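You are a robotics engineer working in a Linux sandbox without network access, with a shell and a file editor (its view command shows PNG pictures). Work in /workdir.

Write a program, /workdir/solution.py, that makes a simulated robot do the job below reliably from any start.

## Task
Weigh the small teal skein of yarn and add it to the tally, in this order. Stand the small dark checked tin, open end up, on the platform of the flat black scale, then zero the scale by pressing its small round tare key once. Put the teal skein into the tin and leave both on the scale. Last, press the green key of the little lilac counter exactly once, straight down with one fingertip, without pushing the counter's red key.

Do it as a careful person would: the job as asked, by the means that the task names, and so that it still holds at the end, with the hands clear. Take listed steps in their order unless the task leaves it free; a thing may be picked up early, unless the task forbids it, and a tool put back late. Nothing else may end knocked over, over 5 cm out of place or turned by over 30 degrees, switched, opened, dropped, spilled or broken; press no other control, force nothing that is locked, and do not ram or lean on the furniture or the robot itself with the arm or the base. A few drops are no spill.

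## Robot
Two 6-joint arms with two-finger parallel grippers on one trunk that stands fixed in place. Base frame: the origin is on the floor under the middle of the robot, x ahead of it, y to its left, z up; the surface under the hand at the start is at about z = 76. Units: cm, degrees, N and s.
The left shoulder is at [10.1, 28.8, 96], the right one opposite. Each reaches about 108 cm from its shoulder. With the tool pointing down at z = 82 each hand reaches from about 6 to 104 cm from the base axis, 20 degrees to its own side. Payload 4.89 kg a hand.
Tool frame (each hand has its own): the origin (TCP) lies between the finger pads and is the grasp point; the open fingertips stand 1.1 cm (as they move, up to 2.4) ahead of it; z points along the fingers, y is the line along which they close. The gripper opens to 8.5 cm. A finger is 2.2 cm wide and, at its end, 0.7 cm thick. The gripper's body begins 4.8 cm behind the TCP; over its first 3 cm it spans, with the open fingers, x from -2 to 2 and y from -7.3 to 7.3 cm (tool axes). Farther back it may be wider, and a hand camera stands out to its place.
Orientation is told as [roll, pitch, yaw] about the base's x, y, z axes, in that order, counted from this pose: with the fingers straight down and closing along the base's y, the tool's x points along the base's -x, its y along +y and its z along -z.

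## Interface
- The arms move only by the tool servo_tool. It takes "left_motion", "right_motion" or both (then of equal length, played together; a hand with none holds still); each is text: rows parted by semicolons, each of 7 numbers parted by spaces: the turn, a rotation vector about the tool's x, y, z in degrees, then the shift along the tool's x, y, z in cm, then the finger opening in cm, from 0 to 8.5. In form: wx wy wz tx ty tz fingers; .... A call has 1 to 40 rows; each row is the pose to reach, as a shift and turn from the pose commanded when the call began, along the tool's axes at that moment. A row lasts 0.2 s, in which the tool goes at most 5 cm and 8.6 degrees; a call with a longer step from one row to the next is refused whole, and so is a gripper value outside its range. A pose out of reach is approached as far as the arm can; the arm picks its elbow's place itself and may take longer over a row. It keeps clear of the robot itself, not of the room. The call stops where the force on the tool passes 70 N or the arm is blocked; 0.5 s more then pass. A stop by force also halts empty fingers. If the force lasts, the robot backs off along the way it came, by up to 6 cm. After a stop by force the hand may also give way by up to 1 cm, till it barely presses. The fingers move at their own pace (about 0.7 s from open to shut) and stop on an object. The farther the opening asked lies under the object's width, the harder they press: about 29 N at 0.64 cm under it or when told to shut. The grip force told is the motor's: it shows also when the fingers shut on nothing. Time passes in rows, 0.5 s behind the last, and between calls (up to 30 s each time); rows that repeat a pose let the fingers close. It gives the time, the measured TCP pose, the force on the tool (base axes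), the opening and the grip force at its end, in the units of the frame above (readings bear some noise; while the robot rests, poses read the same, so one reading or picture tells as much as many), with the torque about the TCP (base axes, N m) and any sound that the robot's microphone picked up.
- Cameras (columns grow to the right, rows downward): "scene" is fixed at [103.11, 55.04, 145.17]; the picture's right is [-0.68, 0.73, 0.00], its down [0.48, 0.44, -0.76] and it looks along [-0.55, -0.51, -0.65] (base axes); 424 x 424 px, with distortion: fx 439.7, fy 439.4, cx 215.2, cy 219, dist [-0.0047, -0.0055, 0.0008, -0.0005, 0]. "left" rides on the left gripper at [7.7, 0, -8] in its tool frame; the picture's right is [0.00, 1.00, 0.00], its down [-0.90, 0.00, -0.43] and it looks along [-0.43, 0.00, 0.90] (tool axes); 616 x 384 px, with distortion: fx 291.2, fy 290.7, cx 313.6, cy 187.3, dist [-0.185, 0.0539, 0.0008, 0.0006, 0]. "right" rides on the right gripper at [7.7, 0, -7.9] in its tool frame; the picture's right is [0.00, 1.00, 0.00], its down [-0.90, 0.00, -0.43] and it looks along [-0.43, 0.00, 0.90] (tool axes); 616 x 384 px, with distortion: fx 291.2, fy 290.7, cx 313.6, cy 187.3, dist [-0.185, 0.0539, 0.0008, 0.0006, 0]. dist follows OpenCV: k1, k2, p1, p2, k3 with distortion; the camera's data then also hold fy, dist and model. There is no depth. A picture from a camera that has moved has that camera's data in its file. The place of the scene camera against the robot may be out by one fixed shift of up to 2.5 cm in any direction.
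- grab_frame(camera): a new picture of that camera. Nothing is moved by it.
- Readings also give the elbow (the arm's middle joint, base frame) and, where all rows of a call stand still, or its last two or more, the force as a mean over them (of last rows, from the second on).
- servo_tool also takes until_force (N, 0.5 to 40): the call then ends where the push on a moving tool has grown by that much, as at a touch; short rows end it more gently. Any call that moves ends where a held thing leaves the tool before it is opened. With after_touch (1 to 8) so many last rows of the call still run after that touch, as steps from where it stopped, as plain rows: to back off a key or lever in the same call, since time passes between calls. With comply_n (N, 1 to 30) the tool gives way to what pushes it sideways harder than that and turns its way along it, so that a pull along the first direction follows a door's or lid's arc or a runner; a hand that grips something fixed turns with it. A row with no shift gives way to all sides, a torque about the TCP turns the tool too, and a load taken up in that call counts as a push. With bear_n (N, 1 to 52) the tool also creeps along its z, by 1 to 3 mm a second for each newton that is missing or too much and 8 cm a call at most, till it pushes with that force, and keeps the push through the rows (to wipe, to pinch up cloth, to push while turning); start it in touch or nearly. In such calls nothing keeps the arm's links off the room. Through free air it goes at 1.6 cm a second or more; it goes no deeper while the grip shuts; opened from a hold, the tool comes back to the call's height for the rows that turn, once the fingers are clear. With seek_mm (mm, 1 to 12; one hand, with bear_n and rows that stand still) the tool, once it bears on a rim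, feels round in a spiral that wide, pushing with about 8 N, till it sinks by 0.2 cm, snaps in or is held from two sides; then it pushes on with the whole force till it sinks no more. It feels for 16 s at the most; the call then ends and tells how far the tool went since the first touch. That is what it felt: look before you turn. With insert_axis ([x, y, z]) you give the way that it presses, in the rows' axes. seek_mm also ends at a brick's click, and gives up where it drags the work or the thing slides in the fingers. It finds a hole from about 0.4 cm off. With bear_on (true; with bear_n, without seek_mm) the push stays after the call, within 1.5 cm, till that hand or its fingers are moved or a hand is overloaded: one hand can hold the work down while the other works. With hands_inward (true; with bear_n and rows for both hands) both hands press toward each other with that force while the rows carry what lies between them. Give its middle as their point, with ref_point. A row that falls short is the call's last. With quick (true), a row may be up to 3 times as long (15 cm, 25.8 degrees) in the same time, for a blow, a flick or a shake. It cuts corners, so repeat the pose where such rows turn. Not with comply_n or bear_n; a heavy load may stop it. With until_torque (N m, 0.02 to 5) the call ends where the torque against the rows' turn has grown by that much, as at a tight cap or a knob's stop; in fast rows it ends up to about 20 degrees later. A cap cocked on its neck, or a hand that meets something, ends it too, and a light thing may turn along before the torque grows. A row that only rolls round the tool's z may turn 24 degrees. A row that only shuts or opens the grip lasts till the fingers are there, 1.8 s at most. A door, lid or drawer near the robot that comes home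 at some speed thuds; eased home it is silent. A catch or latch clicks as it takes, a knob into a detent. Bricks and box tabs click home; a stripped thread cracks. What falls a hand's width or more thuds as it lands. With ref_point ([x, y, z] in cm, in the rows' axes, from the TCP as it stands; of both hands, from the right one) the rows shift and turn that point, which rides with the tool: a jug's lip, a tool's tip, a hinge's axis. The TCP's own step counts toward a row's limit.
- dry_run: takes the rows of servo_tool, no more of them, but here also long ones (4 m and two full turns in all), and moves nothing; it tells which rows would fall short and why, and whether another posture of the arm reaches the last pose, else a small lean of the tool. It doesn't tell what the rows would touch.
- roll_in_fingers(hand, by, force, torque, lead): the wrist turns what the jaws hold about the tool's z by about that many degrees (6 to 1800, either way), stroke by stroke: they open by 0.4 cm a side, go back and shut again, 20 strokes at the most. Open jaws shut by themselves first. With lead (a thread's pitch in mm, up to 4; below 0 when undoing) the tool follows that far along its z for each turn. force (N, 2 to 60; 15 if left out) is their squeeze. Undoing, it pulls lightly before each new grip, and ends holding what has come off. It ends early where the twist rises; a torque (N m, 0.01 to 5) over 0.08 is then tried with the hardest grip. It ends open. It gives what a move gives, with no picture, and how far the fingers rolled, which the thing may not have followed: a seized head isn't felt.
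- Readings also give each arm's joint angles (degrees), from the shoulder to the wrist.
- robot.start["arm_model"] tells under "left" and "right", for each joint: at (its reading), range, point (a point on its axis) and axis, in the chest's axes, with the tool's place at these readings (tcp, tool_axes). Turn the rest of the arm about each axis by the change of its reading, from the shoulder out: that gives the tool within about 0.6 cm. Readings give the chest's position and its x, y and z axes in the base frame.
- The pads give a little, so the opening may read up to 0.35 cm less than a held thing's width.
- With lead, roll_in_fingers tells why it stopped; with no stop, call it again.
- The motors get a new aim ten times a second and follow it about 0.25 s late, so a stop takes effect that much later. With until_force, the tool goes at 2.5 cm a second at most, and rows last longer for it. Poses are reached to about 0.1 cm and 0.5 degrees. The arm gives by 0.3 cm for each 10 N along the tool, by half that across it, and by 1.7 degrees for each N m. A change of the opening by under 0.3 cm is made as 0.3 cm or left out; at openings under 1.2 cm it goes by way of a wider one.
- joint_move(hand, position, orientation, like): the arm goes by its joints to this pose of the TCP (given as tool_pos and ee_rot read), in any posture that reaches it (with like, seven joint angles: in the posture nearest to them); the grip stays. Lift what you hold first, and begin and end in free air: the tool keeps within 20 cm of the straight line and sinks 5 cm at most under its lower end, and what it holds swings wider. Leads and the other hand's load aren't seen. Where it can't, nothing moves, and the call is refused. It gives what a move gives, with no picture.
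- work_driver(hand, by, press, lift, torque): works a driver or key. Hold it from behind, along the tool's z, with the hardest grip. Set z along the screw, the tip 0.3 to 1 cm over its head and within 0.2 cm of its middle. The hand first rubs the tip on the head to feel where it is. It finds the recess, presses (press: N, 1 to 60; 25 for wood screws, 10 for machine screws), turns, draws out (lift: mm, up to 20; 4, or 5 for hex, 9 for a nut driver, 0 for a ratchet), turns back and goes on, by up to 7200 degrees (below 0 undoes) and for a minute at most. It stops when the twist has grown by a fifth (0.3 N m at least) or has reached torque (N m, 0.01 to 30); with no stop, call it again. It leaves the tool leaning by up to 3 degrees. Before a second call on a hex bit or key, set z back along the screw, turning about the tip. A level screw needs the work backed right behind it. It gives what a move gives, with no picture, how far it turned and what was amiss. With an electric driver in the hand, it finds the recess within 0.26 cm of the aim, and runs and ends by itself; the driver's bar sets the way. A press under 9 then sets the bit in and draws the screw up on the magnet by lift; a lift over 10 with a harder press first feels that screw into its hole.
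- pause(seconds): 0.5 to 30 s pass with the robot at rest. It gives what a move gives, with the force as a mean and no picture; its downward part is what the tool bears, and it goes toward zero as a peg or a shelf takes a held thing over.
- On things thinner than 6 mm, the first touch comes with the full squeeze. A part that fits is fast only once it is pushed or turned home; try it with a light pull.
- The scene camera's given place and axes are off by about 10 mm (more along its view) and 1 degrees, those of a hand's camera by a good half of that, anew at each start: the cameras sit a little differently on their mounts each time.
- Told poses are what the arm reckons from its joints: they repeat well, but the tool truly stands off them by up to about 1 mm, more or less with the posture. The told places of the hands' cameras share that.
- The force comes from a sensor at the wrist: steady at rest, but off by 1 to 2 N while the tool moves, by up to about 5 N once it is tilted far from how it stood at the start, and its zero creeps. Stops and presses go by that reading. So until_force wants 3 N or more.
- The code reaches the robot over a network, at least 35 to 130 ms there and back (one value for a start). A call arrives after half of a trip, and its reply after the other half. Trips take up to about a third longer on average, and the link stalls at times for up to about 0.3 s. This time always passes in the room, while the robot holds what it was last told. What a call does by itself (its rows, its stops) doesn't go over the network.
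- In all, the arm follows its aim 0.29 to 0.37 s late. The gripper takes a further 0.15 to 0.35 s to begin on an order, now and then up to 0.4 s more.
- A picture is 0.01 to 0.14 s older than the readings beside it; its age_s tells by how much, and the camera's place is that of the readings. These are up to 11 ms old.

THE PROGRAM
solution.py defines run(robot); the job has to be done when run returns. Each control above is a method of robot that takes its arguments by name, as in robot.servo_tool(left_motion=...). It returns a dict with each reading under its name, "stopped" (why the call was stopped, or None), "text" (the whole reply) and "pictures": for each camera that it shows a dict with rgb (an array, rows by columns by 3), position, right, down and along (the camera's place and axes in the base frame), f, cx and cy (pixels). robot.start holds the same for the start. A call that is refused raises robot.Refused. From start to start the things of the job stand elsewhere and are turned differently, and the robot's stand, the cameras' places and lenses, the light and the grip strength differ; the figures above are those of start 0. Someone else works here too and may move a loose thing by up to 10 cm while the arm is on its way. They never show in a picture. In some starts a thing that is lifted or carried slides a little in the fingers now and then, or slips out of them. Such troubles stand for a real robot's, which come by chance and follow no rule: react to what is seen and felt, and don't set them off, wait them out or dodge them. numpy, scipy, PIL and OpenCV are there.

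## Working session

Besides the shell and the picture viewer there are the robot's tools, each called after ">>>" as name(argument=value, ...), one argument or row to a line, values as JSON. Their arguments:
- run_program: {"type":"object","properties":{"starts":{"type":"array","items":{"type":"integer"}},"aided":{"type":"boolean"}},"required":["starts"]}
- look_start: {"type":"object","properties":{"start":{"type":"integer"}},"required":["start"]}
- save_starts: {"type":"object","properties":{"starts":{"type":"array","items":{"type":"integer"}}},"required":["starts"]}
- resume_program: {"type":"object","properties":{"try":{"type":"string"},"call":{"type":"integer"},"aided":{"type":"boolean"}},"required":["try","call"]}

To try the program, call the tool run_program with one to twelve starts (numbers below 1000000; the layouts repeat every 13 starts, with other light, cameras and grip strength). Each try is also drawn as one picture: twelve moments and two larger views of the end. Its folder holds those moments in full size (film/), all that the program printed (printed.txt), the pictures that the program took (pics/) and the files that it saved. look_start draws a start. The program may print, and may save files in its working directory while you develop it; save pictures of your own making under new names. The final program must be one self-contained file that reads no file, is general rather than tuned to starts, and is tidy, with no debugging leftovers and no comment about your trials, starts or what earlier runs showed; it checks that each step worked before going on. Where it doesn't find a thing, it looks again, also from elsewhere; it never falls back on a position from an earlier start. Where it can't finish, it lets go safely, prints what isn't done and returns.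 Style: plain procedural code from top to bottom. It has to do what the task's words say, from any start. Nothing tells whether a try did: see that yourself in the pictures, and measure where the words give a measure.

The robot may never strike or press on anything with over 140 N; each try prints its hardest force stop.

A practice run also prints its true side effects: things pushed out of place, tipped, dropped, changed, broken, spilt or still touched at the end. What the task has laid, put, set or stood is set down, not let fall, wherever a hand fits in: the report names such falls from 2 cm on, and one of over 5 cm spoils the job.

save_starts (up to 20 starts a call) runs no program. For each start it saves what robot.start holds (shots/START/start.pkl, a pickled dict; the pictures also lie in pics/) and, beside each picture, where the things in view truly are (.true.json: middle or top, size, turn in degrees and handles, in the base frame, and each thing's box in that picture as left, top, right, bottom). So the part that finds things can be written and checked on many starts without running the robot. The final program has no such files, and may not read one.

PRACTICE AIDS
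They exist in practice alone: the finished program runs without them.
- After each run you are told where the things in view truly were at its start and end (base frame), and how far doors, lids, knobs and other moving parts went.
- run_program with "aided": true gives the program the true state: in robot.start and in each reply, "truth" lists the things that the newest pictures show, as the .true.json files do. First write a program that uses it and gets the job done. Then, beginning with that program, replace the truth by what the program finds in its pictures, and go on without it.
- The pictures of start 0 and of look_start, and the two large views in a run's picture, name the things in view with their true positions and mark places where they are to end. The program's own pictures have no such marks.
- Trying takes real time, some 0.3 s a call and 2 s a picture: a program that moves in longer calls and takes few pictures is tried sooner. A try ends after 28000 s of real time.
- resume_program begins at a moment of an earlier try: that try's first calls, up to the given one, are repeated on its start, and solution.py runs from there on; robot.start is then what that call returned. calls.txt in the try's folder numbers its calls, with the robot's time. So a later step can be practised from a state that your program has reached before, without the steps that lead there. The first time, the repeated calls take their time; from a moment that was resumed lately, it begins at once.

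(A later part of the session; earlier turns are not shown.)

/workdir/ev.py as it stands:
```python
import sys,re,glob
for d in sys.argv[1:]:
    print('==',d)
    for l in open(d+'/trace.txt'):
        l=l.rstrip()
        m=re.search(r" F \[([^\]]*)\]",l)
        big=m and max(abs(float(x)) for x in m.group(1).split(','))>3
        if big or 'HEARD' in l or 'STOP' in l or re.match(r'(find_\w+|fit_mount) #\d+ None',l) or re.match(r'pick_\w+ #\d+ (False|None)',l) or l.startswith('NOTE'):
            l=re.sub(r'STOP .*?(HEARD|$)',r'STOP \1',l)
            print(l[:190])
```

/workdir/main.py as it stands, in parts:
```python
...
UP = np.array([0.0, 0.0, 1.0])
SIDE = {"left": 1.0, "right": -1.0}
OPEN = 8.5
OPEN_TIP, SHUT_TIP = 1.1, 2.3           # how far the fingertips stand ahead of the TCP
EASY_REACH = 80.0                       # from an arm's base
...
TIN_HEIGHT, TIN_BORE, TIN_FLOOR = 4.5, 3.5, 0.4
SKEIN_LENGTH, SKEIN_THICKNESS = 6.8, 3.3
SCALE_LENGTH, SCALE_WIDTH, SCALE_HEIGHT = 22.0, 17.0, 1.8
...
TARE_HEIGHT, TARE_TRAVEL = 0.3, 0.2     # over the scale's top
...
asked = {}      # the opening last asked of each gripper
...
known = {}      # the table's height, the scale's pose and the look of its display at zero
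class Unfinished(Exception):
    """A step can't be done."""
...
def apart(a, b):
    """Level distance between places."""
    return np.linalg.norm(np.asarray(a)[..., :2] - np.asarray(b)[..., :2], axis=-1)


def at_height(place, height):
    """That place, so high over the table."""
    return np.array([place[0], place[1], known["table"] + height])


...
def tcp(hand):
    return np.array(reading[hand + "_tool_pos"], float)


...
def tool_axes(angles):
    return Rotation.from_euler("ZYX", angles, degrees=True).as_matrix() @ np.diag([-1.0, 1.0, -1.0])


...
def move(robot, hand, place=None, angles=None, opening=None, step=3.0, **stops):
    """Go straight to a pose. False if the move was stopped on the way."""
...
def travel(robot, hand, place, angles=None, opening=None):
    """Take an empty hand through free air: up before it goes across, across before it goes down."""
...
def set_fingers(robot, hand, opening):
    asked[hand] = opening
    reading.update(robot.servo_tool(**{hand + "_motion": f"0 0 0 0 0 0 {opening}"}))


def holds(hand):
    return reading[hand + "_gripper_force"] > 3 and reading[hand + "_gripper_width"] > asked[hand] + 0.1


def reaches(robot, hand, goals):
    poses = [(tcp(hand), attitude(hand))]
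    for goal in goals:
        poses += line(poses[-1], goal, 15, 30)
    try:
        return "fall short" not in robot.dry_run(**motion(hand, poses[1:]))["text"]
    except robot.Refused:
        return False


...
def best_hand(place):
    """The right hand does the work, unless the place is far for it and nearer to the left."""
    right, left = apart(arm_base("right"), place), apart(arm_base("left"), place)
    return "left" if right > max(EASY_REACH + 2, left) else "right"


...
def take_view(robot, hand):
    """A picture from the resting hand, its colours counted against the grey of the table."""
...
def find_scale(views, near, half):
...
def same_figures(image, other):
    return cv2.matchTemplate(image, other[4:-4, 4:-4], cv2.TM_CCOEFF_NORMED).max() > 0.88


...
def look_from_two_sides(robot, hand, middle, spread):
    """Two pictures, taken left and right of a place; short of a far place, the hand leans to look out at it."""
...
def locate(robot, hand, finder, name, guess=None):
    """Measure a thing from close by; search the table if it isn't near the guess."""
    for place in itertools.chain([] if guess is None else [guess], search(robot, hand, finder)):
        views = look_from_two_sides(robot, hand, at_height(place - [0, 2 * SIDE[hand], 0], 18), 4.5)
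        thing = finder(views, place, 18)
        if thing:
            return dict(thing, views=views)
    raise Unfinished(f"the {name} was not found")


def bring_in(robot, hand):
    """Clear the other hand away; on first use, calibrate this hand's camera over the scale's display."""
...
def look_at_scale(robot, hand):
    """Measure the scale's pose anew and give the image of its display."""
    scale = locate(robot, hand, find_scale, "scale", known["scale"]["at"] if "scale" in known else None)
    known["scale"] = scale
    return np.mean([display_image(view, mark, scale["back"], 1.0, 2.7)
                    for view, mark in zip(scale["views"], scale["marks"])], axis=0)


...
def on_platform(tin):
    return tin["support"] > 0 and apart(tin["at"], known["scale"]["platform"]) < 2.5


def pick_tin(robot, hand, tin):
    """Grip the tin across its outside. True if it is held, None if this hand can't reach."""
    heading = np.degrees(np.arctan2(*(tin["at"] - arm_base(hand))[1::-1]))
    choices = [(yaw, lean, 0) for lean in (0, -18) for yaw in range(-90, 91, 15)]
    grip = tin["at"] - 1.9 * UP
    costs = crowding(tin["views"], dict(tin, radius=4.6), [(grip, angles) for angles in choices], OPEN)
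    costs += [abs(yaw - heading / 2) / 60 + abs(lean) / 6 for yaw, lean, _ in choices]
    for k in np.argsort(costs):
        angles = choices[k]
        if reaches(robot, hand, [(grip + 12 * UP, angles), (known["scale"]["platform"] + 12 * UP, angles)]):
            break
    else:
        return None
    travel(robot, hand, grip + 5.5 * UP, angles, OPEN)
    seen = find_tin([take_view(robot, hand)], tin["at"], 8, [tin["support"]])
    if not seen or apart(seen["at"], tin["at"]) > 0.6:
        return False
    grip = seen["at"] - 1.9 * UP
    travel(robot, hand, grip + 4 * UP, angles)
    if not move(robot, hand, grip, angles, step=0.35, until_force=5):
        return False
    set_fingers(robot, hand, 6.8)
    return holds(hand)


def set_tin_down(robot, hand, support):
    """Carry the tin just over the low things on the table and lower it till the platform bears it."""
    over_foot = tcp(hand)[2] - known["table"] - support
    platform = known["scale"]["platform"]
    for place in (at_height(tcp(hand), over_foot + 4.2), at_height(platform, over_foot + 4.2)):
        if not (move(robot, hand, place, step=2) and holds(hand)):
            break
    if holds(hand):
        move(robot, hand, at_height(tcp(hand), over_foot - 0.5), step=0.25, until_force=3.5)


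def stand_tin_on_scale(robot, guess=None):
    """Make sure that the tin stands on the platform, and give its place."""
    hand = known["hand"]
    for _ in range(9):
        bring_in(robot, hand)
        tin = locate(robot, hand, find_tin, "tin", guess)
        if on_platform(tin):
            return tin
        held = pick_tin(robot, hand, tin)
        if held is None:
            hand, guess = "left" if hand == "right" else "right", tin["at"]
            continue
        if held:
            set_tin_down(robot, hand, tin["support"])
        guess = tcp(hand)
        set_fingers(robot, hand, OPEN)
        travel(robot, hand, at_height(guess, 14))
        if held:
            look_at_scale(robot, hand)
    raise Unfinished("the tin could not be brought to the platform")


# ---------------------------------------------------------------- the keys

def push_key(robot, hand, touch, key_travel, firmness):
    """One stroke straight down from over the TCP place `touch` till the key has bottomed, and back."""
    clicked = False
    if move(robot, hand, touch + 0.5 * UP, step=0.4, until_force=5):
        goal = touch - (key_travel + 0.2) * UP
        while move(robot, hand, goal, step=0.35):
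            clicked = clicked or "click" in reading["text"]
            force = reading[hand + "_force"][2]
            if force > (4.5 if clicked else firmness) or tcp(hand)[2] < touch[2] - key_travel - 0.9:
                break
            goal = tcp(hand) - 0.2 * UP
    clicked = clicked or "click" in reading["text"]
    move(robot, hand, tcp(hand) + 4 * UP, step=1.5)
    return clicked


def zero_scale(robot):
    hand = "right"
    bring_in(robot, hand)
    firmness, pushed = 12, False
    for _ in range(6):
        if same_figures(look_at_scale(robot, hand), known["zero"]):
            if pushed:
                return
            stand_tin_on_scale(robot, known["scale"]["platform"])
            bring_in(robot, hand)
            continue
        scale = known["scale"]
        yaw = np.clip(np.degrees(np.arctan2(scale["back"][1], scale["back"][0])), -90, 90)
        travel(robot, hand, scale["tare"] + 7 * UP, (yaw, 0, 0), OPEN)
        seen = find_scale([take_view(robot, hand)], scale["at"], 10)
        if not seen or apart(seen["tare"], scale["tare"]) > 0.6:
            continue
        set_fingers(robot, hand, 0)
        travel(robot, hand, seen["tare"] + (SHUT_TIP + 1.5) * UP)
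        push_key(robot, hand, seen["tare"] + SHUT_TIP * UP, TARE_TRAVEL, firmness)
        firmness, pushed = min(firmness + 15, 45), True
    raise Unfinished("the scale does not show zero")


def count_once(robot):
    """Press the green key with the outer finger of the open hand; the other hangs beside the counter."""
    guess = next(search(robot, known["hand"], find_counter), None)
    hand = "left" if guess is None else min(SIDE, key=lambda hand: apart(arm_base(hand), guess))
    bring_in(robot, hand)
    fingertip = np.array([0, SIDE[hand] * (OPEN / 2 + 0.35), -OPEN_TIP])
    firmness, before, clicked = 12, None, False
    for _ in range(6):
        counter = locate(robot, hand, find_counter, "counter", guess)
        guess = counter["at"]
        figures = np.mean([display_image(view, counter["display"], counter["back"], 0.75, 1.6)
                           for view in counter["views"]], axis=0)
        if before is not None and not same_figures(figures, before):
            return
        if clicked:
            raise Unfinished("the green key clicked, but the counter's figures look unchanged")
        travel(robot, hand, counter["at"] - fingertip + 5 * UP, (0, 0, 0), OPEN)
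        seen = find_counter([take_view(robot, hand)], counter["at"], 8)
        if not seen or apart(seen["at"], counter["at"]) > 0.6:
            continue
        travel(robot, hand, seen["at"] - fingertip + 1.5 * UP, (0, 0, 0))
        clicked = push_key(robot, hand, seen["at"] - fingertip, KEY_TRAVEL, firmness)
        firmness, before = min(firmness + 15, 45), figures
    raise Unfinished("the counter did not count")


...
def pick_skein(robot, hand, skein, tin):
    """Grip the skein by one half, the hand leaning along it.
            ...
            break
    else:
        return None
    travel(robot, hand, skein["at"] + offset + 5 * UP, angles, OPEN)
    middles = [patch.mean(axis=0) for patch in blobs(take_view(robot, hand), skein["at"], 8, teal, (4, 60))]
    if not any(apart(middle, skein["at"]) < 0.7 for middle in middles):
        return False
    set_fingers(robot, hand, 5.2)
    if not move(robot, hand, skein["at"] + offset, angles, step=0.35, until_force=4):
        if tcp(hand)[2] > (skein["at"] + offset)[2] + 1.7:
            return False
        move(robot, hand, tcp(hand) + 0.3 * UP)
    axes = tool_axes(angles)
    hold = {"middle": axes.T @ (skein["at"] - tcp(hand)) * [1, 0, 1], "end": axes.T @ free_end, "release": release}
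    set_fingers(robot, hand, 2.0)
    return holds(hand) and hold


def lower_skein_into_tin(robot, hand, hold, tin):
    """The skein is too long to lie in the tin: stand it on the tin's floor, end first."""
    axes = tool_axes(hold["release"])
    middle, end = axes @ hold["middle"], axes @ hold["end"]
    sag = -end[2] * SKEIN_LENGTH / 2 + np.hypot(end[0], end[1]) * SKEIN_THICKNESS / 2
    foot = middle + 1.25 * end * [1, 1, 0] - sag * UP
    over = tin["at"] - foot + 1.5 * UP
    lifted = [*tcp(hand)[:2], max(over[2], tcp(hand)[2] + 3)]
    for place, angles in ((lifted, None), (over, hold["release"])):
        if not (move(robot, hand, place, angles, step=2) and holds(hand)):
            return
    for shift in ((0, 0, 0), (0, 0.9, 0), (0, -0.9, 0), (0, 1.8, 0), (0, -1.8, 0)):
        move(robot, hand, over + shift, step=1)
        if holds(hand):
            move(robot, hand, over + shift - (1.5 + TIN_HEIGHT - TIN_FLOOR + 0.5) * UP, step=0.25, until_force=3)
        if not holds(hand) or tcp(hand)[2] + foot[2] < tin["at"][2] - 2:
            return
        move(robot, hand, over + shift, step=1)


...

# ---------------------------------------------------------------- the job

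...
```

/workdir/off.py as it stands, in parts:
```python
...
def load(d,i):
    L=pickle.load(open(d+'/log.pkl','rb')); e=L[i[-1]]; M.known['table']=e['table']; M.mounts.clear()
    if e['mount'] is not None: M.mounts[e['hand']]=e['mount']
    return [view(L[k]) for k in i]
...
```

View /workdir/v/log.png

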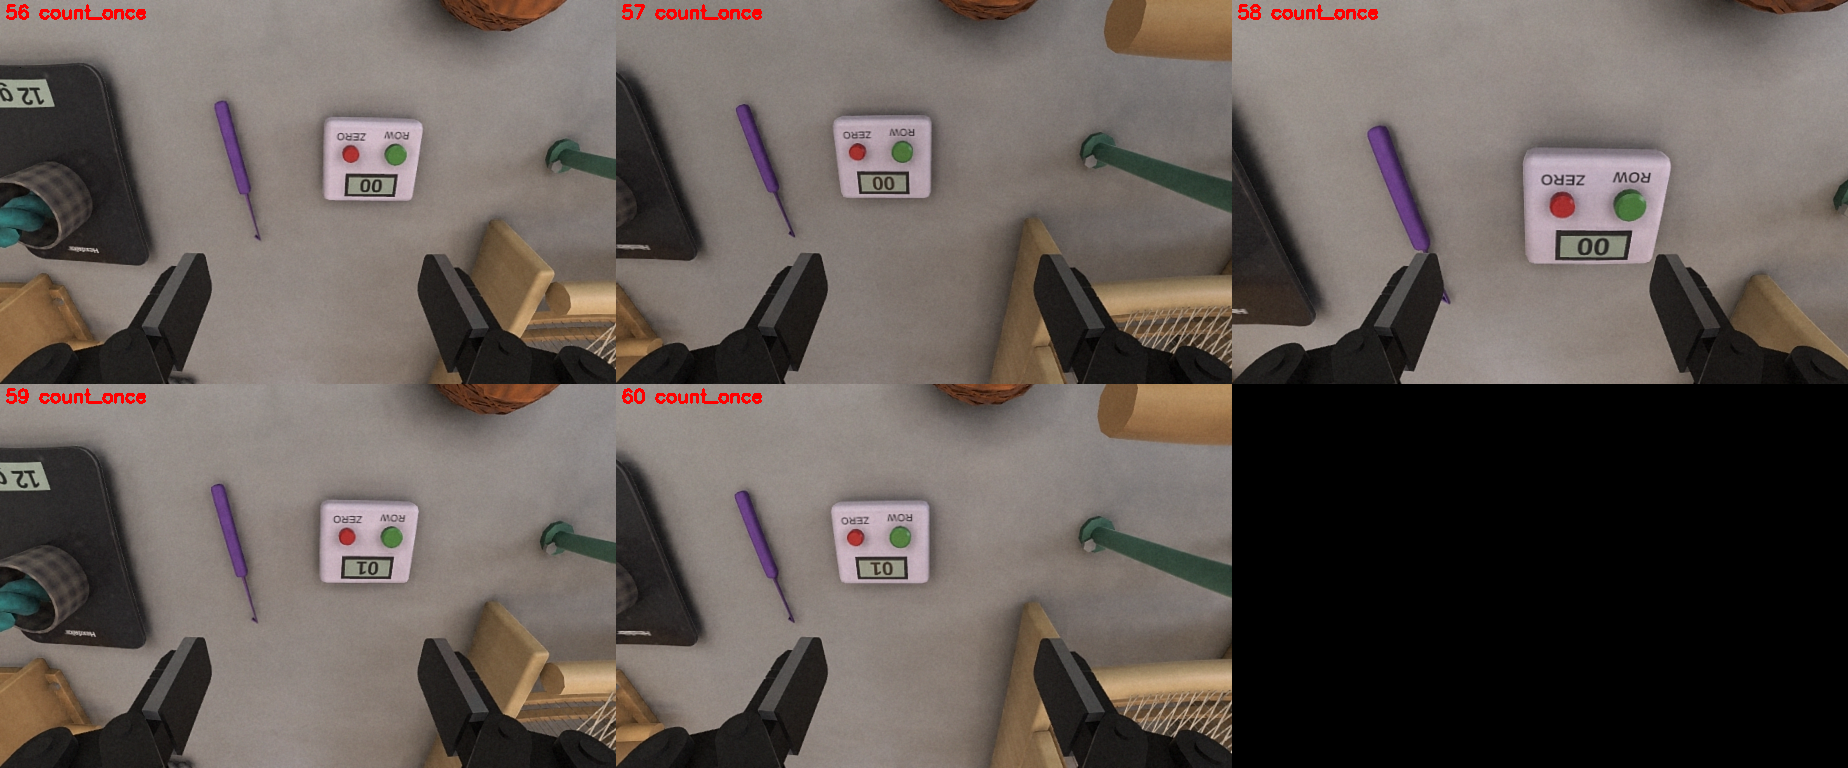

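```bash
cd /workdir && grep -h "^find_skein" runs/007_*/trace.txt | grep "81.6" | cut -c1-200; python - <<'E'
s=open('main.py').read()
def rep(a,b):
    global s
    assert s.count(a)==1,(s.count(a),a)
    s=s.replace(a,b)
def fn(start,end,new):
    global s
    s=s[:s.index(start)]+new+s[s.index(end):]

rep('''def reaches(robot''','''def feel_down(robot, hand, place, slack=0.0):
    """Go slowly down to a place or a touch. False if the touch comes more than `slack` over the place.

    The force reading is noisy in motion, so a stop that comes early is tried again, a little more firmly.
    """
    loaded = holds(hand)
    for force in (3.5, 4.5, 6):
        arrived = move(robot, hand, place, step=0.25, until_force=force)
        if loaded and not holds(hand):
            break
        if arrived or tcp(hand)[2] < place[2] + slack:
            return True
    return False


def reaches(robot''')
rep('''        views = look_from_two_sides(robot, hand, at_height(place - [0, 2 * SIDE[hand], 0], 18), 4.5)
''','''        inward = [0, -np.clip(place[1] / 4, -4.5, 4.5), 0]
        views = look_from_two_sides(robot, hand, at_height(place + inward, 18), 4.5)
''')
rep('''    if not move(robot, hand, grip, angles, step=0.35, until_force=5):
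        return False
''','''    if not feel_down(robot, hand, grip, 0.3):
        return False
''')
rep('''        move(robot, hand, at_height(tcp(hand), over_foot - 0.5), step=0.25, until_force=3.5)
''','''        feel_down(robot, hand, at_height(tcp(hand), over_foot + SCALE_HEIGHT - 1), 1.5)
''')
rep('''    if move(robot, hand, touch + 0.5 * UP, step=0.4, until_force=5):
''','''    if feel_down(robot, hand, touch + 0.5 * UP):
''')
fn('def stand_tin_on_scale','# ---------------------------------------------------------------- the keys','''def stand_tin_on_scale(robot, guess=None):
    """Make sure that the tin stands on the platform, and give its place."""
    for _ in range(9):
        hand = known["hand"]
        tin = locate(robot, hand, find_tin, "tin", guess)
        if on_platform(tin):
            return tin
        held = pick_tin(robot, hand, tin)
        if held is None:
            bring_in(robot, OTHER[hand])
            guess = tin["at"]
            continue
        if held:
            set_tin_down(robot, hand, tin["support"])
        guess = tcp(hand)
        set_fingers(robot, hand, OPEN)
        travel(robot, hand, at_height(guess, 14))
        if held:
            look_at_scale(robot, hand)
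    raise Unfinished("the tin could not be brought to the platform")


''')
rep('''OPEN = 8.5
''','''OTHER = {"left": "right", "right": "left"}
OPEN = 8.5
''')
fn('def zero_scale','def count_once','''def zero_scale(robot):
    """Press the tare key with the shut fingers while the display shows the tin's weight."""
    hand = "right"
    firmness, before, clicked = 12, None, False
    for _ in range(6):
        bring_in(robot, hand)
        figures = look_at_scale(robot, hand)
        at_zero = same_figures(figures, known["zero"])
        if before is not None and (at_zero or (clicked and not same_figures(figures, before))):
            known["zero"] = figures
            return
        if clicked:
            raise Unfinished("the tare key clicked, but the scale's figures look unchanged")
        if at_zero:
            stand_tin_on_scale(robot, known["scale"]["platform"])
            continue
        scale = known["scale"]
        yaw = np.clip(np.degrees(np.arctan2(scale["back"][1], scale["back"][0])), -90, 90)
        travel(robot, hand, scale["tare"] + 7 * UP, (yaw, 0, 0), OPEN)
        seen = find_scale([take_view(robot, hand)], scale["at"], 10)
        if not seen or apart(seen["tare"], scale["tare"]) > 0.6:
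            continue
        set_fingers(robot, hand, 0)
        travel(robot, hand, seen["tare"] + (SHUT_TIP + 1.5) * UP)
        clicked = push_key(robot, hand, seen["tare"] + SHUT_TIP * UP, TARE_TRAVEL, firmness)
        firmness, before = min(firmness + 15, 45), figures
    raise Unfinished("the scale does not show zero")


''')
rep('''    if not move(robot, hand, skein["at"] + offset, angles, step=0.35, until_force=4):
        if tcp(hand)[2] > (skein["at"] + offset)[2] + 1.7:
            return False
        move(robot, hand, tcp(hand) + 0.3 * UP)
    axes = tool_axes(angles)
    hold = {"middle": axes.T @ (skein["at"] - tcp(hand)) * [1, 0, 1], "end": axes.T @ free_end, "release": release}
''','''    if not feel_down(robot, hand, skein["at"] + offset, 0.1):
        if tcp(hand)[2] > (skein["at"] + offset)[2] + 1.7:
            return False
        move(robot, hand, tcp(hand) + 0.3 * UP)
    axes = tool_axes(angles)
    hold = {"middle": axes.T @ (skein["at"] - tcp(hand)) * [1, 0, 1], "end": axes.T @ free_end,
            "release": release, "taken": (tcp(hand), angles)}
''')
fn('def lower_skein_into_tin','# ---------------------------------------------------------------- the job','''def carry(robot, hand, poses):
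    return all(move(robot, hand, place, angles, step=2) and holds(hand) for place, angles in poses)


def lower_skein_into_tin(robot, hand, hold, tin):
    """The skein is too long to lie in the tin: stand it on the tin's floor, or else put it back."""
    axes = tool_axes(hold["release"])
    middle, end = axes @ hold["middle"], axes @ hold["end"]
    sag = -end[2] * SKEIN_LENGTH / 2 + np.hypot(end[0], end[1]) * SKEIN_THICKNESS / 2
    foot = middle + 1.25 * end * [1, 1, 0] - sag * UP
    over = (tin["at"] - foot + 1.5 * UP, hold["release"])
    place, angles = hold["taken"]
    lifted = ([*place[:2], max(over[0][2], place[2] + 3)], angles)
    if not carry(robot, hand, [lifted, over]):
        return
    take_view(robot, hand)
    if feel_down(robot, hand, tin["at"] - foot - (TIN_HEIGHT - TIN_FLOOR + 0.5) * UP, 2.0) or not holds(hand):
        return
    if tcp(hand)[2] + foot[2] > tin["at"][2] - 1.5 and carry(robot, hand, [over, lifted]):
        feel_down(robot, hand, place, 0.5)


def in_tin(skein, tin):
    return apart(skein["at"], tin["at"]) < 2.6 and skein["at"][2] < tin["at"][2] + 0.7


def put_skein_in_tin(robot):
    guess, short_hands = None, set()
    for _ in range(12):
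        tin = stand_tin_on_scale(robot, known["scale"]["platform"])
        hand = known["hand"]
        skein = locate(robot, hand, find_skein, "skein", guess)
        if in_tin(skein, tin):
            return
        guess = skein["at"]
        if best_hand(guess) not in short_hands | {hand}:
            bring_in(robot, OTHER[hand])
            continue
        hold = pick_skein(robot, hand, skein, tin)
        if hold is None:
            short_hands.add(hand)
            if len(short_hands) == 2:
                raise Unfinished("the skein lies out of reach")
            bring_in(robot, OTHER[hand])
            continue
        if hold:
            lower_skein_into_tin(robot, hand, hold, tin)
        guess = tcp(hand)
        short_hands.clear()
        set_fingers(robot, hand, max(asked[hand], 4.6))
        move(robot, hand, tcp(hand) + 6 * UP, step=1)
    raise Unfinished("the skein could not be put into the tin")


''')
open('main.py','w').write(s)
E
cat main.py dev.py > solution.py
```

```text
find_skein #40 {'size': 5049.0, 'at': ([ 66.79, -10.33,  82.33]), 'axis': ([-1.  ,  0.08,  0.  ]), 'length': 4.86} TRUE [66.7, -10.3, 81.6] yaw 80.0 tilt 90
find_skein #37 {'size': 5263.0, 'at': ([71.84, -1.31, 82.36]), 'axis': ([-1.  ,  0.05,  0.  ]), 'length': 4.73} TRUE [71.7, -1.3, 81.6] yaw -39.0 tilt 90
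find_skein #42 {'size': 5423.0, 'at': ([66.9 , -5.69, 82.39]), 'axis': ([-1.  ,  0.06,  0.  ]), 'length': 4.96} TRUE [66.7, -5.7, 81.6] yaw 118.0 tilt 90
find_skein #40 {'size': 5240.0, 'at': ([ 71.79, -11.97,  82.28]), 'axis': ([-0.99,  0.1 ,  0.  ]), 'length': 4.93} TRUE [71.7, -11.9, 81.6] yaw 75.0 tilt 90
find_skein #42 {'size': 5258.0, 'at': ([71.89, -6.23, 82.43]), 'axis': ([-1.  ,  0.08,  0.  ]), 'length': 4.94} TRUE [71.8, -6.2, 81.6] yaw -91.0 tilt 90
find_skein #50 {'size': 5645.0, 'at': ([72.  , -4.78, 82.25]), 'axis': ([-0.99, -0.13,  0.  ]), 'length': 5.13} TRUE [71.7, -4.7, 81.6] yaw 59.0 tilt 90
```

>>> run_program(
  starts=[8,9,10,11,12,0],
  aided=true,
)

```text
start 8: the program ran to its end; ended at 277 s after 219 calls; force stops 0; side effects: none; picture: runs/008_start8/film.png
truly, at the start (base frame, cm): pin tin middle [47.1, 7.7, 78.2], turned 172.0 degrees; yarn scale pan top [71.8, -16.7, 77.8], turned -90.0 degrees; yarn scale tare button middle [61.4, -22.2, 77.9], slid to -0.0 (shut 0.0, open 0.2); mini skein middle [46.2, -8.0, 77.6], turned 156.0 degrees; pin tin top [47.1, 7.7, 76.4], turned 172.0 degrees; count key middle [67.2, 17.1, 78.6], slid to -0.0 (shut 0.0, open 0.3); zero key middle [67.2, 13.3, 78.6], slid to -0.0 (shut 0.0, open 0.3); knitting mill crank middle [58.0, 35.8, 93.7], turned to 0.0 degrees (shut 0.0, open 360.0); winder core middle [50.5, -35.5, 79.2], turned to 0.0 degrees (shut 0.0, open 360.0); ball winder crank middle [44.4, -46.0, 83.2], turned to 0.0 degrees (shut 0.0, open 360.0); yarn ball middle [52.0, 30.0, 79.9], turned -145.0 degrees; needle ring middle [58.0, 52.0, 100.0], turned to 0.0 degrees (shut 0.0, open 360.0); row counter middle [68.3, 15.3, 77.1], turned -90.0 degrees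; yarn scale middle [70.0, -16.7, 76.9], turned -90.0 degrees; crochet hook middle [70.3, 3.3, 76.5], turned -80.0 degrees; carder crank middle [95.0, -27.9, 87.0], turned to 0.0 degrees (shut 0.0, open 360.0)
truly, at the end (base frame, cm): pin tin middle [71.9, -16.4, 80.0], turned 173.0 degrees; yarn scale pan top [71.8, -16.7, 77.8], turned -90.0 degrees; yarn scale tare button middle [61.4, -22.2, 77.9], slid to -0.0 (shut 0.0, open 0.2); mini skein middle [71.9, -16.8, 81.6], turned 93.0 degrees; pin tin top [71.9, -16.4, 78.2], turned 173.0 degrees; count key middle [67.2, 17.1, 78.6], slid to -0.0 (shut 0.0, open 0.3); zero key middle [67.2, 13.3, 78.6], slid to -0.0 (shut 0.0, open 0.3); row counter middle [68.3, 15.3, 77.1], turned -90.0 degrees; crochet hook middle [70.3, 3.3, 76.5], turned -80.0 degrees; yarn ball middle [52.0, 30.0, 79.9], turned -145.0 degrees; ball winder crank middle [44.4, -46.0, 83.2], turned to 0.0 degrees (shut 0.0, open 360.0); back shaft knob middle [86.8, 46.0, 90.6], slid to -0.0 (shut 0.0, open 3.5); winder core middle [50.5, -35.5, 79.2], turned to 0.0 degrees (shut 0.0, open 360.0); front shaft knob middle [90.2, 44.6, 90.6], slid to -0.0 (shut 0.0, open 3.5); yarn scale middle [70.0, -16.7, 76.9], turned -90.0 degrees; table loom middle [97.5, 45.3, 91.0], turned 90.0 degrees
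truly, parts that move: yarn scale tare button slides from 0 (shut) to 2 (open) mm: -0 at the start, -0 to 2 on the way, -0 at the end; count key slides from 0 (shut) to 3 (open) mm: -0 at the start, -0 to 2.6 on the way, -0 at the end; zero key slides from 0 (shut) to 3 (open) mm: -0 at the start, -0 to -0 on the way, -0 at the end; knitting mill crank turns from 0 (shut) to 360 (open) degrees: 0 at the start, 0 to 0 on the way, 0 at the end; winder core turns from 0 (shut) to 360 (open) degrees: 0 at the start, 0 to 0 on the way, 0 at the end; ball winder crank turns from 0 (shut) to 360 (open) degrees: 0 at the start, 0 to 0 on the way, 0 at the end; needle ring turns from 0 (shut) to 360 (open) degrees: 0 at the start, 0 to 0 on the way, 0 at the end; carder crank turns from 0 (shut) to 360 (open) degrees: 0 at the start, 0 to 0 on the way, 0 at the end
Done: the skein is weighed in the tin and counted.

start 9: the program ran to its end; ended at 273 s after 219 calls; force stops 0; side effects: none; picture: runs/008_start9/film.png
truly, at the start (base frame, cm): pin tin middle [56.7, 8.5, 78.2], turned 70.0 degrees; yarn scale pan top [71.8, -11.6, 77.8], turned -90.0 degrees; yarn scale tare button middle [61.4, -17.1, 77.9], slid to -0.0 (shut 0.0, open 0.2); mini skein middle [47.6, -6.9, 77.6], turned 88.0 degrees; pin tin top [56.7, 8.5, 76.4], turned 70.0 degrees; count key middle [67.2, 22.2, 78.6], slid to -0.0 (shut 0.0, open 0.3); zero key middle [67.2, 18.4, 78.6], slid to -0.0 (shut 0.0, open 0.3); knitting mill crank middle [58.0, 35.8, 93.7], turned to 0.0 degrees (shut 0.0, open 360.0); needle ring middle [58.0, 52.0, 100.0], turned to 0.0 degrees (shut 0.0, open 360.0); yarn ball middle [52.0, 30.0, 79.9], turned -145.0 degrees; winder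 core middle [50.5, -35.5, 79.2], turned to 0.0 degrees (shut 0.0, open 360.0); yarn scale middle [70.0, -11.6, 76.9], turned -90.0 degrees; row counter middle [68.3, 20.4, 77.1], turned -90.0 degrees; ball winder crank middle [44.4, -46.0, 83.2], turned to 0.0 degrees (shut 0.0, open 360.0); back shaft knob middle [86.8, 51.1, 90.6], slid to -0.0 (shut 0.0, open 3.5); crochet hook middle [70.3, 8.4, 76.5], turned -80.0 degrees
truly, at the end (base frame, cm): pin tin middle [71.8, -11.5, 80.0], turned 70.0 degrees; yarn scale pan top [71.8, -11.6, 77.8], turned -90.0 degrees; yarn scale tare button middle [61.4, -17.1, 77.9], slid to -0.0 (shut 0.0, open 0.2); mini skein middle [71.8, -11.7, 81.6], turned -81.0 degrees; pin tin top [71.8, -11.5, 78.2], turned 70.0 degrees; count key middle [67.2, 22.2, 78.6], slid to -0.0 (shut 0.0, open 0.3); zero key middle [67.2, 18.4, 78.6], slid to -0.0 (shut 0.0, open 0.3); knitting mill crank middle [58.0, 35.8, 93.7], turned to 0.0 degrees (shut 0.0, open 360.0); row counter middle [68.3, 20.4, 77.1], turned -90.0 degrees; yarn ball middle [52.0, 30.0, 79.9], turned -145.0 degrees; crochet hook middle [70.3, 8.4, 76.5], turned -80.0 degrees; ball winder crank middle [44.4, -46.0, 83.2], turned to 0.0 degrees (shut 0.0, open 360.0); back shaft knob middle [86.8, 51.1, 90.6], slid to -0.0 (shut 0.0, open 3.5); winder core middle [50.5, -35.5, 79.2], turned to 0.0 degrees (shut 0.0, open 360.0); front shaft knob middle [90.2, 49.7, 90.6], slid to -0.0 (shut 0.0, open 3.5); yarn scale middle [70.0, -11.6, 76.9], turned -90.0 degrees
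truly, parts that move: yarn scale tare button slides from 0 (shut) to 2 (open) mm: -0 at the start, -0 to 2 on the way, -0 at the end; count key slides from 0 (shut) to 3 (open) mm: -0 at the start, -0 to 3 on the way, -0 at the end; zero key slides from 0 (shut) to 3 (open) mm: -0 at the start, -0 to -0 on the way, -0 at the end; knitting mill crank turns from 0 (shut) to 360 (open) degrees: 0 at the start, 0 to 0 on the way, 0 at the end; needle ring turns from 0 (shut) to 360 (open) degrees: 0 at the start, 0 to 0 on the way, 0 at the end; winder core turns from 0 (shut) to 360 (open) degrees: 0 at the start, 0 to 0 on the way, 0 at the end; ball winder crank turns from 0 (shut) to 360 (open) degrees: 0 at the start, 0 to 0 on the way, 0 at the end; back shaft knob slides from 0 (shut) to 35 (open) mm: -0 at the start, -0 to -0 on the way, -0 at the end
Done: the skein is weighed in the tin and counted.

start 10: the program ran to its end; ended at 265 s after 218 calls; force stops 0; side effects: none; picture: runs/008_start10/film.png
truly, at the start (base frame, cm): pin tin middle [50.7, 9.1, 78.2], turned -89.0 degrees; yarn scale pan top [76.8, -10.7, 77.8], turned -90.0 degrees; yarn scale tare button middle [66.4, -16.2, 77.9], slid to -0.0 (shut 0.0, open 0.2); mini skein middle [60.9, 13.4, 77.6], turned 68.0 degrees; pin tin top [50.7, 9.1, 76.4], turned -89.0 degrees; count key middle [72.2, 23.1, 78.6], slid to -0.0 (shut 0.0, open 0.3); zero key middle [72.2, 19.3, 78.6], slid to -0.0 (shut 0.0, open 0.3); knitting mill crank middle [63.0, 40.8, 93.7], turned to 0.0 degrees (shut 0.0, open 360.0); yarn ball middle [57.0, 35.0, 79.9], turned -145.0 degrees; row counter middle [73.3, 21.3, 77.1], turned -90.0 degrees; crochet hook middle [75.3, 9.3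, 76.5], turned -80.0 degrees; winder core middle [55.5, -30.5, 79.2], turned to 0.0 degrees (shut 0.0, open 360.0); back shaft knob middle [91.8, 52.0, 90.6], slid to -0.0 (shut 0.0, open 3.5); front shaft knob middle [95.2, 50.6, 90.6], slid to -0.0 (shut 0.0, open 3.5); ball winder crank middle [49.4, -41.0, 83.2], turned to 0.0 degrees (shut 0.0, open 360.0); yarn scale middle [75.0, -10.7, 76.9], turned -90.0 degrees
truly, at the end (base frame, cm): pin tin middle [76.7, -10.8, 80.0], turned -90.0 degrees; yarn scale pan top [76.8, -10.7, 77.8], turned -90.0 degrees; yarn scale tare button middle [66.4, -16.2, 77.9], slid to -0.0 (shut 0.0, open 0.2); mini skein middle [76.6, -11.1, 81.6], turned -97.0 degrees; count key middle [72.2, 23.1, 78.6], slid to -0.0 (shut 0.0, open 0.3); zero key middle [72.2, 19.3, 78.6], slid to -0.0 (shut 0.0, open 0.3); knitting mill crank middle [63.0, 40.8, 93.7], turned to 0.0 degrees (shut 0.0, open 360.0); row counter middle [73.3, 21.3, 77.1], turned -90.0 degrees; crochet hook middle [75.3, 9.3, 76.5], turned -80.0 degrees; yarn ball middle [57.0, 35.0, 79.9], turned -145.0 degrees; ball winder crank middle [49.4, -41.0, 83.2], turned to 0.0 degrees (shut 0.0, open 360.0); back shaft knob middle [91.8, 52.0, 90.6], slid to -0.0 (shut 0.0, open 3.5); front shaft knob middle [95.2, 50.6, 90.6], slid to -0.0 (shut 0.0, open 3.5); winder core middle [55.5, -30.5, 79.2], turned to 0.0 degrees (shut 0.0, open 360.0); yarn scale middle [75.0, -10.7, 76.9], turned -90.0 degrees; loom beater middle [102.0, 51.3, 92.4], turned to 0.0 degrees (shut 0.0, open 32.0)
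truly, parts that move: yarn scale tare button slides from 0 (shut) to 2 (open) mm: -0 at the start, -0 to 2 on the way, -0 at the end; count key slides from 0 (shut) to 3 (open) mm: -0 at the start, -0 to 3 on the way, -0 at the end; zero key slides from 0 (shut) to 3 (open) mm: -0 at the start, -0 to -0 on the way, -0 at the end; knitting mill crank turns from 0 (shut) to 360 (open) degrees: 0 at the start, 0 to 0 on the way, 0 at the end; winder core turns from 0 (shut) to 360 (open) degrees: 0 at the start, 0 to 0 on the way, 0 at the end; back shaft knob slides from 0 (shut) to 35 (open) mm: -0 at the start, -0 to -0 on the way, -0 at the end; front shaft knob slides from 0 (shut) to 35 (open) mm: -0 at the start, -0 to -0 on the way, -0 at the end; ball winder crank turns from 0 (shut) to 360 (open) degrees: 0 at the start, 0 to 0 on the way, 0 at the end
Done: the skein is weighed in the tin and counted.

start 11: the program ran to its end; ended at 262 s after 221 calls; force stops 0; side effects: none; picture: runs/008_start11/film.png
truly, at the start (base frame, cm): pin tin middle [47.1, 22.2, 78.2], turned -158.0 degrees; yarn scale pan top [71.8, -1.5, 77.8], turned -90.0 degrees; yarn scale tare button middle [61.4, -7.0, 77.9], slid to -0.0 (shut 0.0, open 0.2); mini skein middle [48.7, 9.3, 77.6], turned -171.0 degrees; pin tin top [47.1, 22.2, 76.4], turned -158.0 degrees; count key middle [67.2, 32.3, 78.6], slid to -0.0 (shut 0.0, open 0.3); zero key middle [67.2, 28.5, 78.6], slid to -0.0 (shut 0.0, open 0.3); knitting mill crank middle [58.0, 45.8, 93.7], turned to 0.0 degrees (shut 0.0, open 360.0); needle ring middle [58.0, 62.0, 100.0], turned to 0.0 degrees (shut 0.0, open 360.0); yarn guide middle [43.7, 59.2, 96.4], slid to -0.0 (shut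 0.0, open 1.2); yarn ball middle [52.0, 40.0, 79.9], turned -145.0 degrees; row counter middle [68.3, 30.5, 77.1], turned -90.0 degrees; yarn scale middle [70.0, -1.5, 76.9], turned -90.0 degrees; winder core middle [50.5, -25.5, 79.2], turned to 0.0 degrees (shut 0.0, open 360.0); back shaft knob middle [86.8, 61.2, 90.6], slid to -0.0 (shut 0.0, open 3.5); front shaft knob middle [90.2, 59.8, 90.6], slid to -0.0 (shut 0.0, open 3.5)
truly, at the end (base frame, cm): pin tin middle [71.6, -1.6, 80.0], turned -158.0 degrees; yarn scale pan top [71.8, -1.5, 77.8], turned -90.0 degrees; yarn scale tare button middle [61.4, -7.0, 77.9], slid to -0.0 (shut 0.0, open 0.2); mini skein middle [71.6, -1.6, 81.6], turned -2.0 degrees; pin tin top [71.6, -1.6, 78.2], turned -158.0 degrees; count key middle [67.2, 32.3, 78.6], slid to -0.0 (shut 0.0, open 0.3); zero key middle [67.2, 28.5, 78.6], slid to -0.0 (shut 0.0, open 0.3); knitting mill crank middle [58.0, 45.8, 93.7], turned to 0.0 degrees (shut 0.0, open 360.0); row counter middle [68.3, 30.5, 77.1], turned -90.0 degrees; yarn ball middle [52.0, 40.0, 79.9], turned -145.0 degrees; crochet hook middle [70.3, 18.5, 76.5], turned -80.0 degrees; needle ring middle [58.0, 62.0, 100.0], turned to 0.0 degrees (shut 0.0, open 360.0); ball winder crank middle [44.4, -36.0, 83.2], turned to 0.0 degrees (shut 0.0, open 360.0); yarn guide middle [43.7, 59.2, 96.4], slid to -0.0 (shut 0.0, open 1.2); back shaft knob middle [86.8, 61.2, 90.6], slid to -0.0 (shut 0.0, open 3.5); front shaft knob middle [90.2, 59.8, 90.6], slid to -0.0 (shut 0.0, open 3.5)
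truly, parts that move: yarn scale tare button slides from 0 (shut) to 2 (open) mm: -0 at the start, -0 to 2 on the way, -0 at the end; count key slides from 0 (shut) to 3 (open) mm: -0 at the start, -0 to 3 on the way, -0 at the end; zero key slides from 0 (shut) to 3 (open) mm: -0 at the start, -0 to -0 on the way, -0 at the end; knitting mill crank turns from 0 (shut) to 360 (open) degrees: 0 at the start, 0 to 0 on the way, 0 at the end; needle ring turns from 0 (shut) to 360 (open) degrees: 0 at the start, 0 to 0 on the way, 0 at the end; yarn guide slides from 0 (shut) to 12 (open) mm: -0 at the start, -0 to -0 on the way, -0 at the end; winder core turns from 0 (shut) to 360 (open) degrees: 0 at the start, 0 to 0 on the way, 0 at the end; back shaft knob slides from 0 (shut) to 35 (open) mm: -0 at the start, -0 to -0 on the way, -0 at the end
Done: the skein is weighed in the tin and counted.

start 12: the program ran to its end; ended at 283 s after 220 calls; force stops 0; side effects: none; picture: runs/008_start12/film.png
truly, at the start (base frame, cm): pin tin middle [47.6, 14.4, 78.2], turned 100.0 degrees; yarn scale pan top [71.8, -11.4, 77.8], turned -90.0 degrees; yarn scale tare button middle [61.4, -16.9, 77.9], slid to -0.0 (shut 0.0, open 0.2); mini skein middle [53.6, 5.5, 77.6], turned -28.0 degrees; pin tin top [47.6, 14.4, 76.4], turned 100.0 degrees; count key middle [67.2, 22.4, 78.6], slid to -0.0 (shut 0.0, open 0.3); zero key middle [67.2, 18.6, 78.6], slid to -0.0 (shut 0.0, open 0.3); knitting mill crank middle [58.0, 35.8, 93.7], turned to 0.0 degrees (shut 0.0, open 360.0); yarn ball middle [52.0, 30.0, 79.9], turned -145.0 degrees; row counter middle [68.3, 20.6, 77.1], turned -90.0 degrees; yarn scale middle [70.0, -11.4, 76.9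], turned -90.0 degrees; winder core middle [50.5, -35.5, 79.2], turned to 0.0 degrees (shut 0.0, open 360.0); crochet hook middle [70.3, 8.6, 76.5], turned -80.0 degrees; ball winder crank middle [44.4, -46.0, 83.2], turned to 0.0 degrees (shut 0.0, open 360.0); carder crank middle [95.0, -27.9, 87.0], turned to 0.0 degrees (shut 0.0, open 360.0); back shaft knob middle [86.8, 51.3, 90.6], slid to -0.0 (shut 0.0, open 3.5)
truly, at the end (base frame, cm): pin tin middle [71.7, -11.5, 80.0], turned 101.0 degrees; yarn scale pan top [71.8, -11.4, 77.8], turned -90.0 degrees; yarn scale tare button middle [61.4, -16.9, 77.9], slid to -0.0 (shut 0.0, open 0.2); mini skein middle [71.7, -12.0, 81.6], turned 85.0 degrees; pin tin top [71.7, -11.5, 78.2], turned 101.0 degrees; count key middle [67.2, 22.4, 78.6], slid to -0.0 (shut 0.0, open 0.3); zero key middle [67.2, 18.6, 78.6], slid to -0.0 (shut 0.0, open 0.3); knitting mill crank middle [58.0, 35.8, 93.7], turned to 0.0 degrees (shut 0.0, open 360.0); row counter middle [68.3, 20.6, 77.1], turned -90.0 degrees; yarn ball middle [52.0, 30.0, 79.9], turned -145.0 degrees; crochet hook middle [70.3, 8.6, 76.5], turned -80.0 degrees; ball winder crank middle [44.4, -46.0, 83.2], turned to 0.0 degrees (shut 0.0, open 360.0); back shaft knob middle [86.8, 51.3, 90.6], slid to -0.0 (shut 0.0, open 3.5); winder core middle [50.5, -35.5, 79.2], turned to 0.0 degrees (shut 0.0, open 360.0); front shaft knob middle [90.2, 49.9, 90.6], slid to -0.0 (shut 0.0, open 3.5); yarn scale middle [70.0, -11.4, 76.9], turned -90.0 degrees
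truly, parts that move: yarn scale tare button slides from 0 (shut) to 2 (open) mm: -0 at the start, -0 to 2 on the way, -0 at the end; count key slides from 0 (shut) to 3 (open) mm: -0 at the start, -0 to 3 on the way, -0 at the end; zero key slides from 0 (shut) to 3 (open) mm: -0 at the start, -0 to -0 on the way, -0 at the end; knitting mill crank turns from 0 (shut) to 360 (open) degrees: 0 at the start, 0 to 0 on the way, 0 at the end; winder core turns from 0 (shut) to 360 (open) degrees: 0 at the start, 0 to 0 on the way, 0 at the end; ball winder crank turns from 0 (shut) to 360 (open) degrees: 0 at the start, 0 to 0 on the way, 0 at the end; carder crank turns from 0 (shut) to 360 (open) degrees: 0 at the start, 0 to 0 on the way, 0 at the end; back shaft knob slides from 0 (shut) to 35 (open) mm: -0 at the start, -0 to -0 on the way, -0 at the end
Done: the skein is weighed in the tin and counted.

start 0: the program ran to its end; ended at 273 s after 223 calls; force stops 0; side effects: none; picture: runs/008_start0/film.png
truly, at the start (base frame, cm): pin tin middle [53.9, 21.1, 78.2], turned 11.0 degrees; yarn scale pan top [76.8, -3.9, 77.8], turned -90.0 degrees; yarn scale tare button middle [66.4, -9.4, 77.9], slid to -0.0 (shut 0.0, open 0.2); mini skein middle [54.3, 8.7, 77.6], turned -13.0 degrees; pin tin top [53.9, 21.1, 76.4], turned 11.0 degrees; count key middle [72.2, 29.9, 78.6], slid to -0.0 (shut 0.0, open 0.3); zero key middle [72.2, 26.1, 78.6], slid to -0.0 (shut 0.0, open 0.3); knitting mill crank middle [63.0, 45.8, 93.7], turned to 0.0 degrees (shut 0.0, open 360.0); needle ring middle [63.0, 62.0, 100.0], turned to 0.0 degrees (shut 0.0, open 360.0); yarn guide middle [48.7, 59.2, 96.4], slid to -0.0 (shut 0.0, open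 1.2); yarn ball middle [57.0, 40.0, 79.9], turned -145.0 degrees; winder core middle [55.5, -25.5, 79.2], turned to 0.0 degrees (shut 0.0, open 360.0); ball winder crank middle [49.4, -36.0, 83.2], turned to 0.0 degrees (shut 0.0, open 360.0); row counter middle [73.3, 28.1, 77.1], turned -90.0 degrees; yarn scale middle [75.0, -3.9, 76.9], turned -90.0 degrees; back shaft knob middle [91.8, 58.8, 90.6], slid to -0.0 (shut 0.0, open 3.5)
truly, at the end (base frame, cm): pin tin middle [76.8, -3.9, 80.0], turned 3.0 degrees; yarn scale pan top [76.8, -3.9, 77.8], turned -90.0 degrees; yarn scale tare button middle [66.4, -9.4, 77.9], slid to -0.0 (shut 0.0, open 0.2); mini skein middle [76.7, -3.9, 81.6], turned 5.0 degrees; pin tin top [76.8, -3.9, 78.2], turned 3.0 degrees; count key middle [72.2, 29.9, 78.6], slid to -0.0 (shut 0.0, open 0.3); zero key middle [72.2, 26.1, 78.6], slid to -0.0 (shut 0.0, open 0.3); knitting mill crank middle [63.0, 45.8, 93.7], turned to 0.0 degrees (shut 0.0, open 360.0); row counter middle [73.3, 28.1, 77.1], turned -90.0 degrees; yarn ball middle [57.0, 40.0, 79.9], turned -145.0 degrees; crochet hook middle [75.3, 16.1, 76.5], turned -80.0 degrees; ball winder crank middle [49.4, -36.0, 83.2], turned to 0.0 degrees (shut 0.0, open 360.0); back shaft knob middle [91.8, 58.8, 90.6], slid to -0.0 (shut 0.0, open 3.5); front shaft knob middle [95.2, 57.4, 90.6], slid to -0.0 (shut 0.0, open 3.5); winder core middle [55.5, -25.5, 79.2], turned to 0.0 degrees (shut 0.0, open 360.0); yarn scale middle [75.0, -3.9, 76.9], turned -90.0 degrees
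truly, parts that move: yarn scale tare button slides from 0 (shut) to 2 (open) mm: -0 at the start, -0 to 2 on the way, -0 at the end; count key slides from 0 (shut) to 3 (open) mm: -0 at the start, -0 to 3 on the way, -0 at the end; zero key slides from 0 (shut) to 3 (open) mm: -0 at the start, -0 to -0 on the way, -0 at the end; knitting mill crank turns from 0 (shut) to 360 (open) degrees: 0 at the start, 0 to 0 on the way, 0 at the end; needle ring turns from 0 (shut) to 360 (open) degrees: 0 at the start, 0 to 0 on the way, 0 at the end; yarn guide slides from 0 (shut) to 12 (open) mm: -0 at the start, -0 to -0 on the way, -0 at the end; winder core turns from 0 (shut) to 360 (open) degrees: 0 at the start, 0 to 0 on the way, 0 at the end; ball winder crank turns from 0 (shut) to 360 (open) degrees: 0 at the start, 0 to 0 on the way, 0 at the end
Done: the skein is weighed in the tin and counted.
```

```bash
cd /workdir && sed -i 's/>3$/>6.5/' ev.py && python ev.py runs/008_* | cut -c1-150; cat > multi.py <<'E'
import pickle,sys,numpy as np,cv2
from PIL import Image
tags=sys.argv[1].split(','); sc=float(sys.argv[2]); ims=[]
for d in sys.argv[3:]:
    for i,e in enumerate(pickle.load(open(d+'/log.pkl','rb'))):
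        if e['tag'] in tags or str(i) in tags:
            im=cv2.resize(e['pic']['rgb'],None,fx=sc,fy=sc,interpolation=cv2.INTER_AREA); cv2.putText(im,f"{d[5:]} {i}",(5,18),0,.6,(255,0,0),2); ims.append(im)
n=min(max(1,int(1860/ims[0].shape[1])),len(ims))
while len(ims)%n: ims.append(0*ims[0])
Image.fromarray(np.vstack([np.hstack(ims[i:i+n]) for i in range(0,len(ims),n)])).save('v/log.png')
E
python multi.py lower_skein_into_tin 0.8 runs/008_*
```

```text
== runs/008_start0
  mv feel_down right [76.79, -4.02, 80.5] [0.0, -0.2, 30.3] F [-0.4, 0.4, 1.2] w 7.48 25.5 t 87.6 STOP 
  mv push_key right [66.38, -9.47, 80.16] [-0.2, 0.0, 0.5] F [-1.8, -0.5, 4.8] w 0.0 18.8 t 117.7  HEARD click
  mv feel_down right [76.69, -4.81, 84.04] [0.1, -57.3, 89.6] F [-2.5, 2.8, 4.0] w 2.32 11.6 t 175.7 STOP 
  mv push_key left [72.19, 25.12, 79.66] [0.2, 0.1, -0.2] F [-1.1, 0.3, 3.8] w 8.53 0.2 t 262.7  HEARD click
== runs/008_start10
  mv feel_down right [76.72, -10.87, 80.32] [0.0, -0.1, 15.0] F [-0.3, -0.3, 0.4] w 7.32 19.0 t 88.4 STOP 
  mv push_key right [66.42, -16.2, 80.19] [0.0, -0.1, 0.2] F [-1.2, -0.8, 5.8] w 0.0 29.3 t 118.4  HEARD click
  mv feel_down right [76.61, -11.6, 83.9] [0.1, -57.2, 89.7] F [-1.8, -1.3, 1.1] w 2.44 13.3 t 171.8 STOP 
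  mv push_key left [72.23, 18.44, 79.68] [0.1, -0.2, -0.1] F [-0.4, 0.1, 4.6] w 8.52 0.8 t 256.3  HEARD click
== runs/008_start11
  mv feel_down right [71.73, -1.58, 80.43] [0.2, 0.0, 30.4] F [-0.4, -0.6, 0.7] w 7.47 23.4 t 86.2 STOP 
  mv push_key right [61.43, -6.98, 80.22] [0.0, 0.0, 0.0] F [-0.8, -1.3, 5.2] w 0.0 29.1 t 116.3  HEARD click
  mv feel_down right [71.58, -2.42, 83.94] [-0.3, -57.3, 90.2] F [0.1, 0.4, 1.5] w 2.4 13.0 t 168.5 STOP 
  mv push_key left [67.23, 27.7, 79.62] [0.2, -0.2, 0.0] F [1.7, 0.2, 4.9] w 8.55 0.5 t 252.4  HEARD click
== runs/008_start12
  mv feel_down right [71.73, -11.48, 80.42] [0.0, 0.0, 30.4] F [-0.3, -0.6, 1.1] w 7.28 19.4 t 92.8 STOP 
  mv push_key right [61.4, -16.87, 80.27] [-0.1, 0.2, 0.0] F [-1.9, -0.4, 4.1] w 0.0 10.7 t 124.6  HEARD click
  mv push_key right [61.4, -16.87, 80.26] [-0.1, 0.2, 0.0] F [-3.1, -0.9, 8.7] w 0.0 11.4 t 125.6
  mv feel_down right [71.75, -12.23, 84.01] [0.6, -57.1, 89.7] F [1.1, -0.8, 1.6] w 2.42 9.9 t 184.3 STOP 
  mv push_key left [67.18, 17.73, 79.74] [0.1, -0.3, 0.1] F [-0.7, -0.5, 3.6] w 8.5 0.2 t 272.3  HEARD click
== runs/008_start8
  mv feel_down right [71.84, -16.45, 80.4] [0.1, -0.2, 29.8] F [0.0, -0.8, 0.7] w 7.28 17.9 t 92.3 STOP 
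  mv push_key right [61.35, -22.2, 80.16] [-0.1, -0.2, 0.6] F [-0.6, -0.9, 4.9] w 0.0 13.8 t 123.8  HEARD click
  mv feel_down right [71.85, -17.16, 83.97] [0.2, -56.9, 89.8] F [-1.5, -1.4, 0.4] w 2.48 9.9 t 180.0 STOP 
  mv push_key left [67.18, 12.4, 79.73] [0.2, 0.0, -0.1] F [-1.0, 0.2, 4.9] w 8.53 0.3 t 267.5  HEARD click
== runs/008_start9
  mv feel_down right [71.85, -11.47, 80.4] [-0.4, 0.0, 14.8] F [0.0, 0.5, 0.5] w 7.6 19.3 t 90.5 STOP 
  mv push_key right [61.39, -17.01, 80.16] [-0.3, 0.0, -0.1] F [-0.6, -0.5, 4.9] w 0.0 14.4 t 120.1  HEARD click
  mv feel_down right [71.75, -12.2, 84.02] [-0.5, -56.9, 90.3] F [0.3, -0.7, 2.6] w 2.48 11.3 t 175.2 STOP 
  mv push_key left [67.17, 17.59, 79.67] [0.0, -0.2, -0.2] F [0.1, 0.6, 4.3] w 8.56 0.4 t 262.6  HEARD click
  mv push_key left [67.18, 17.65, 79.6] [0.4, -0.2, -0.1] F [-1.8, 1.2, 7.8] w 8.56 0.8 t 263.5
```

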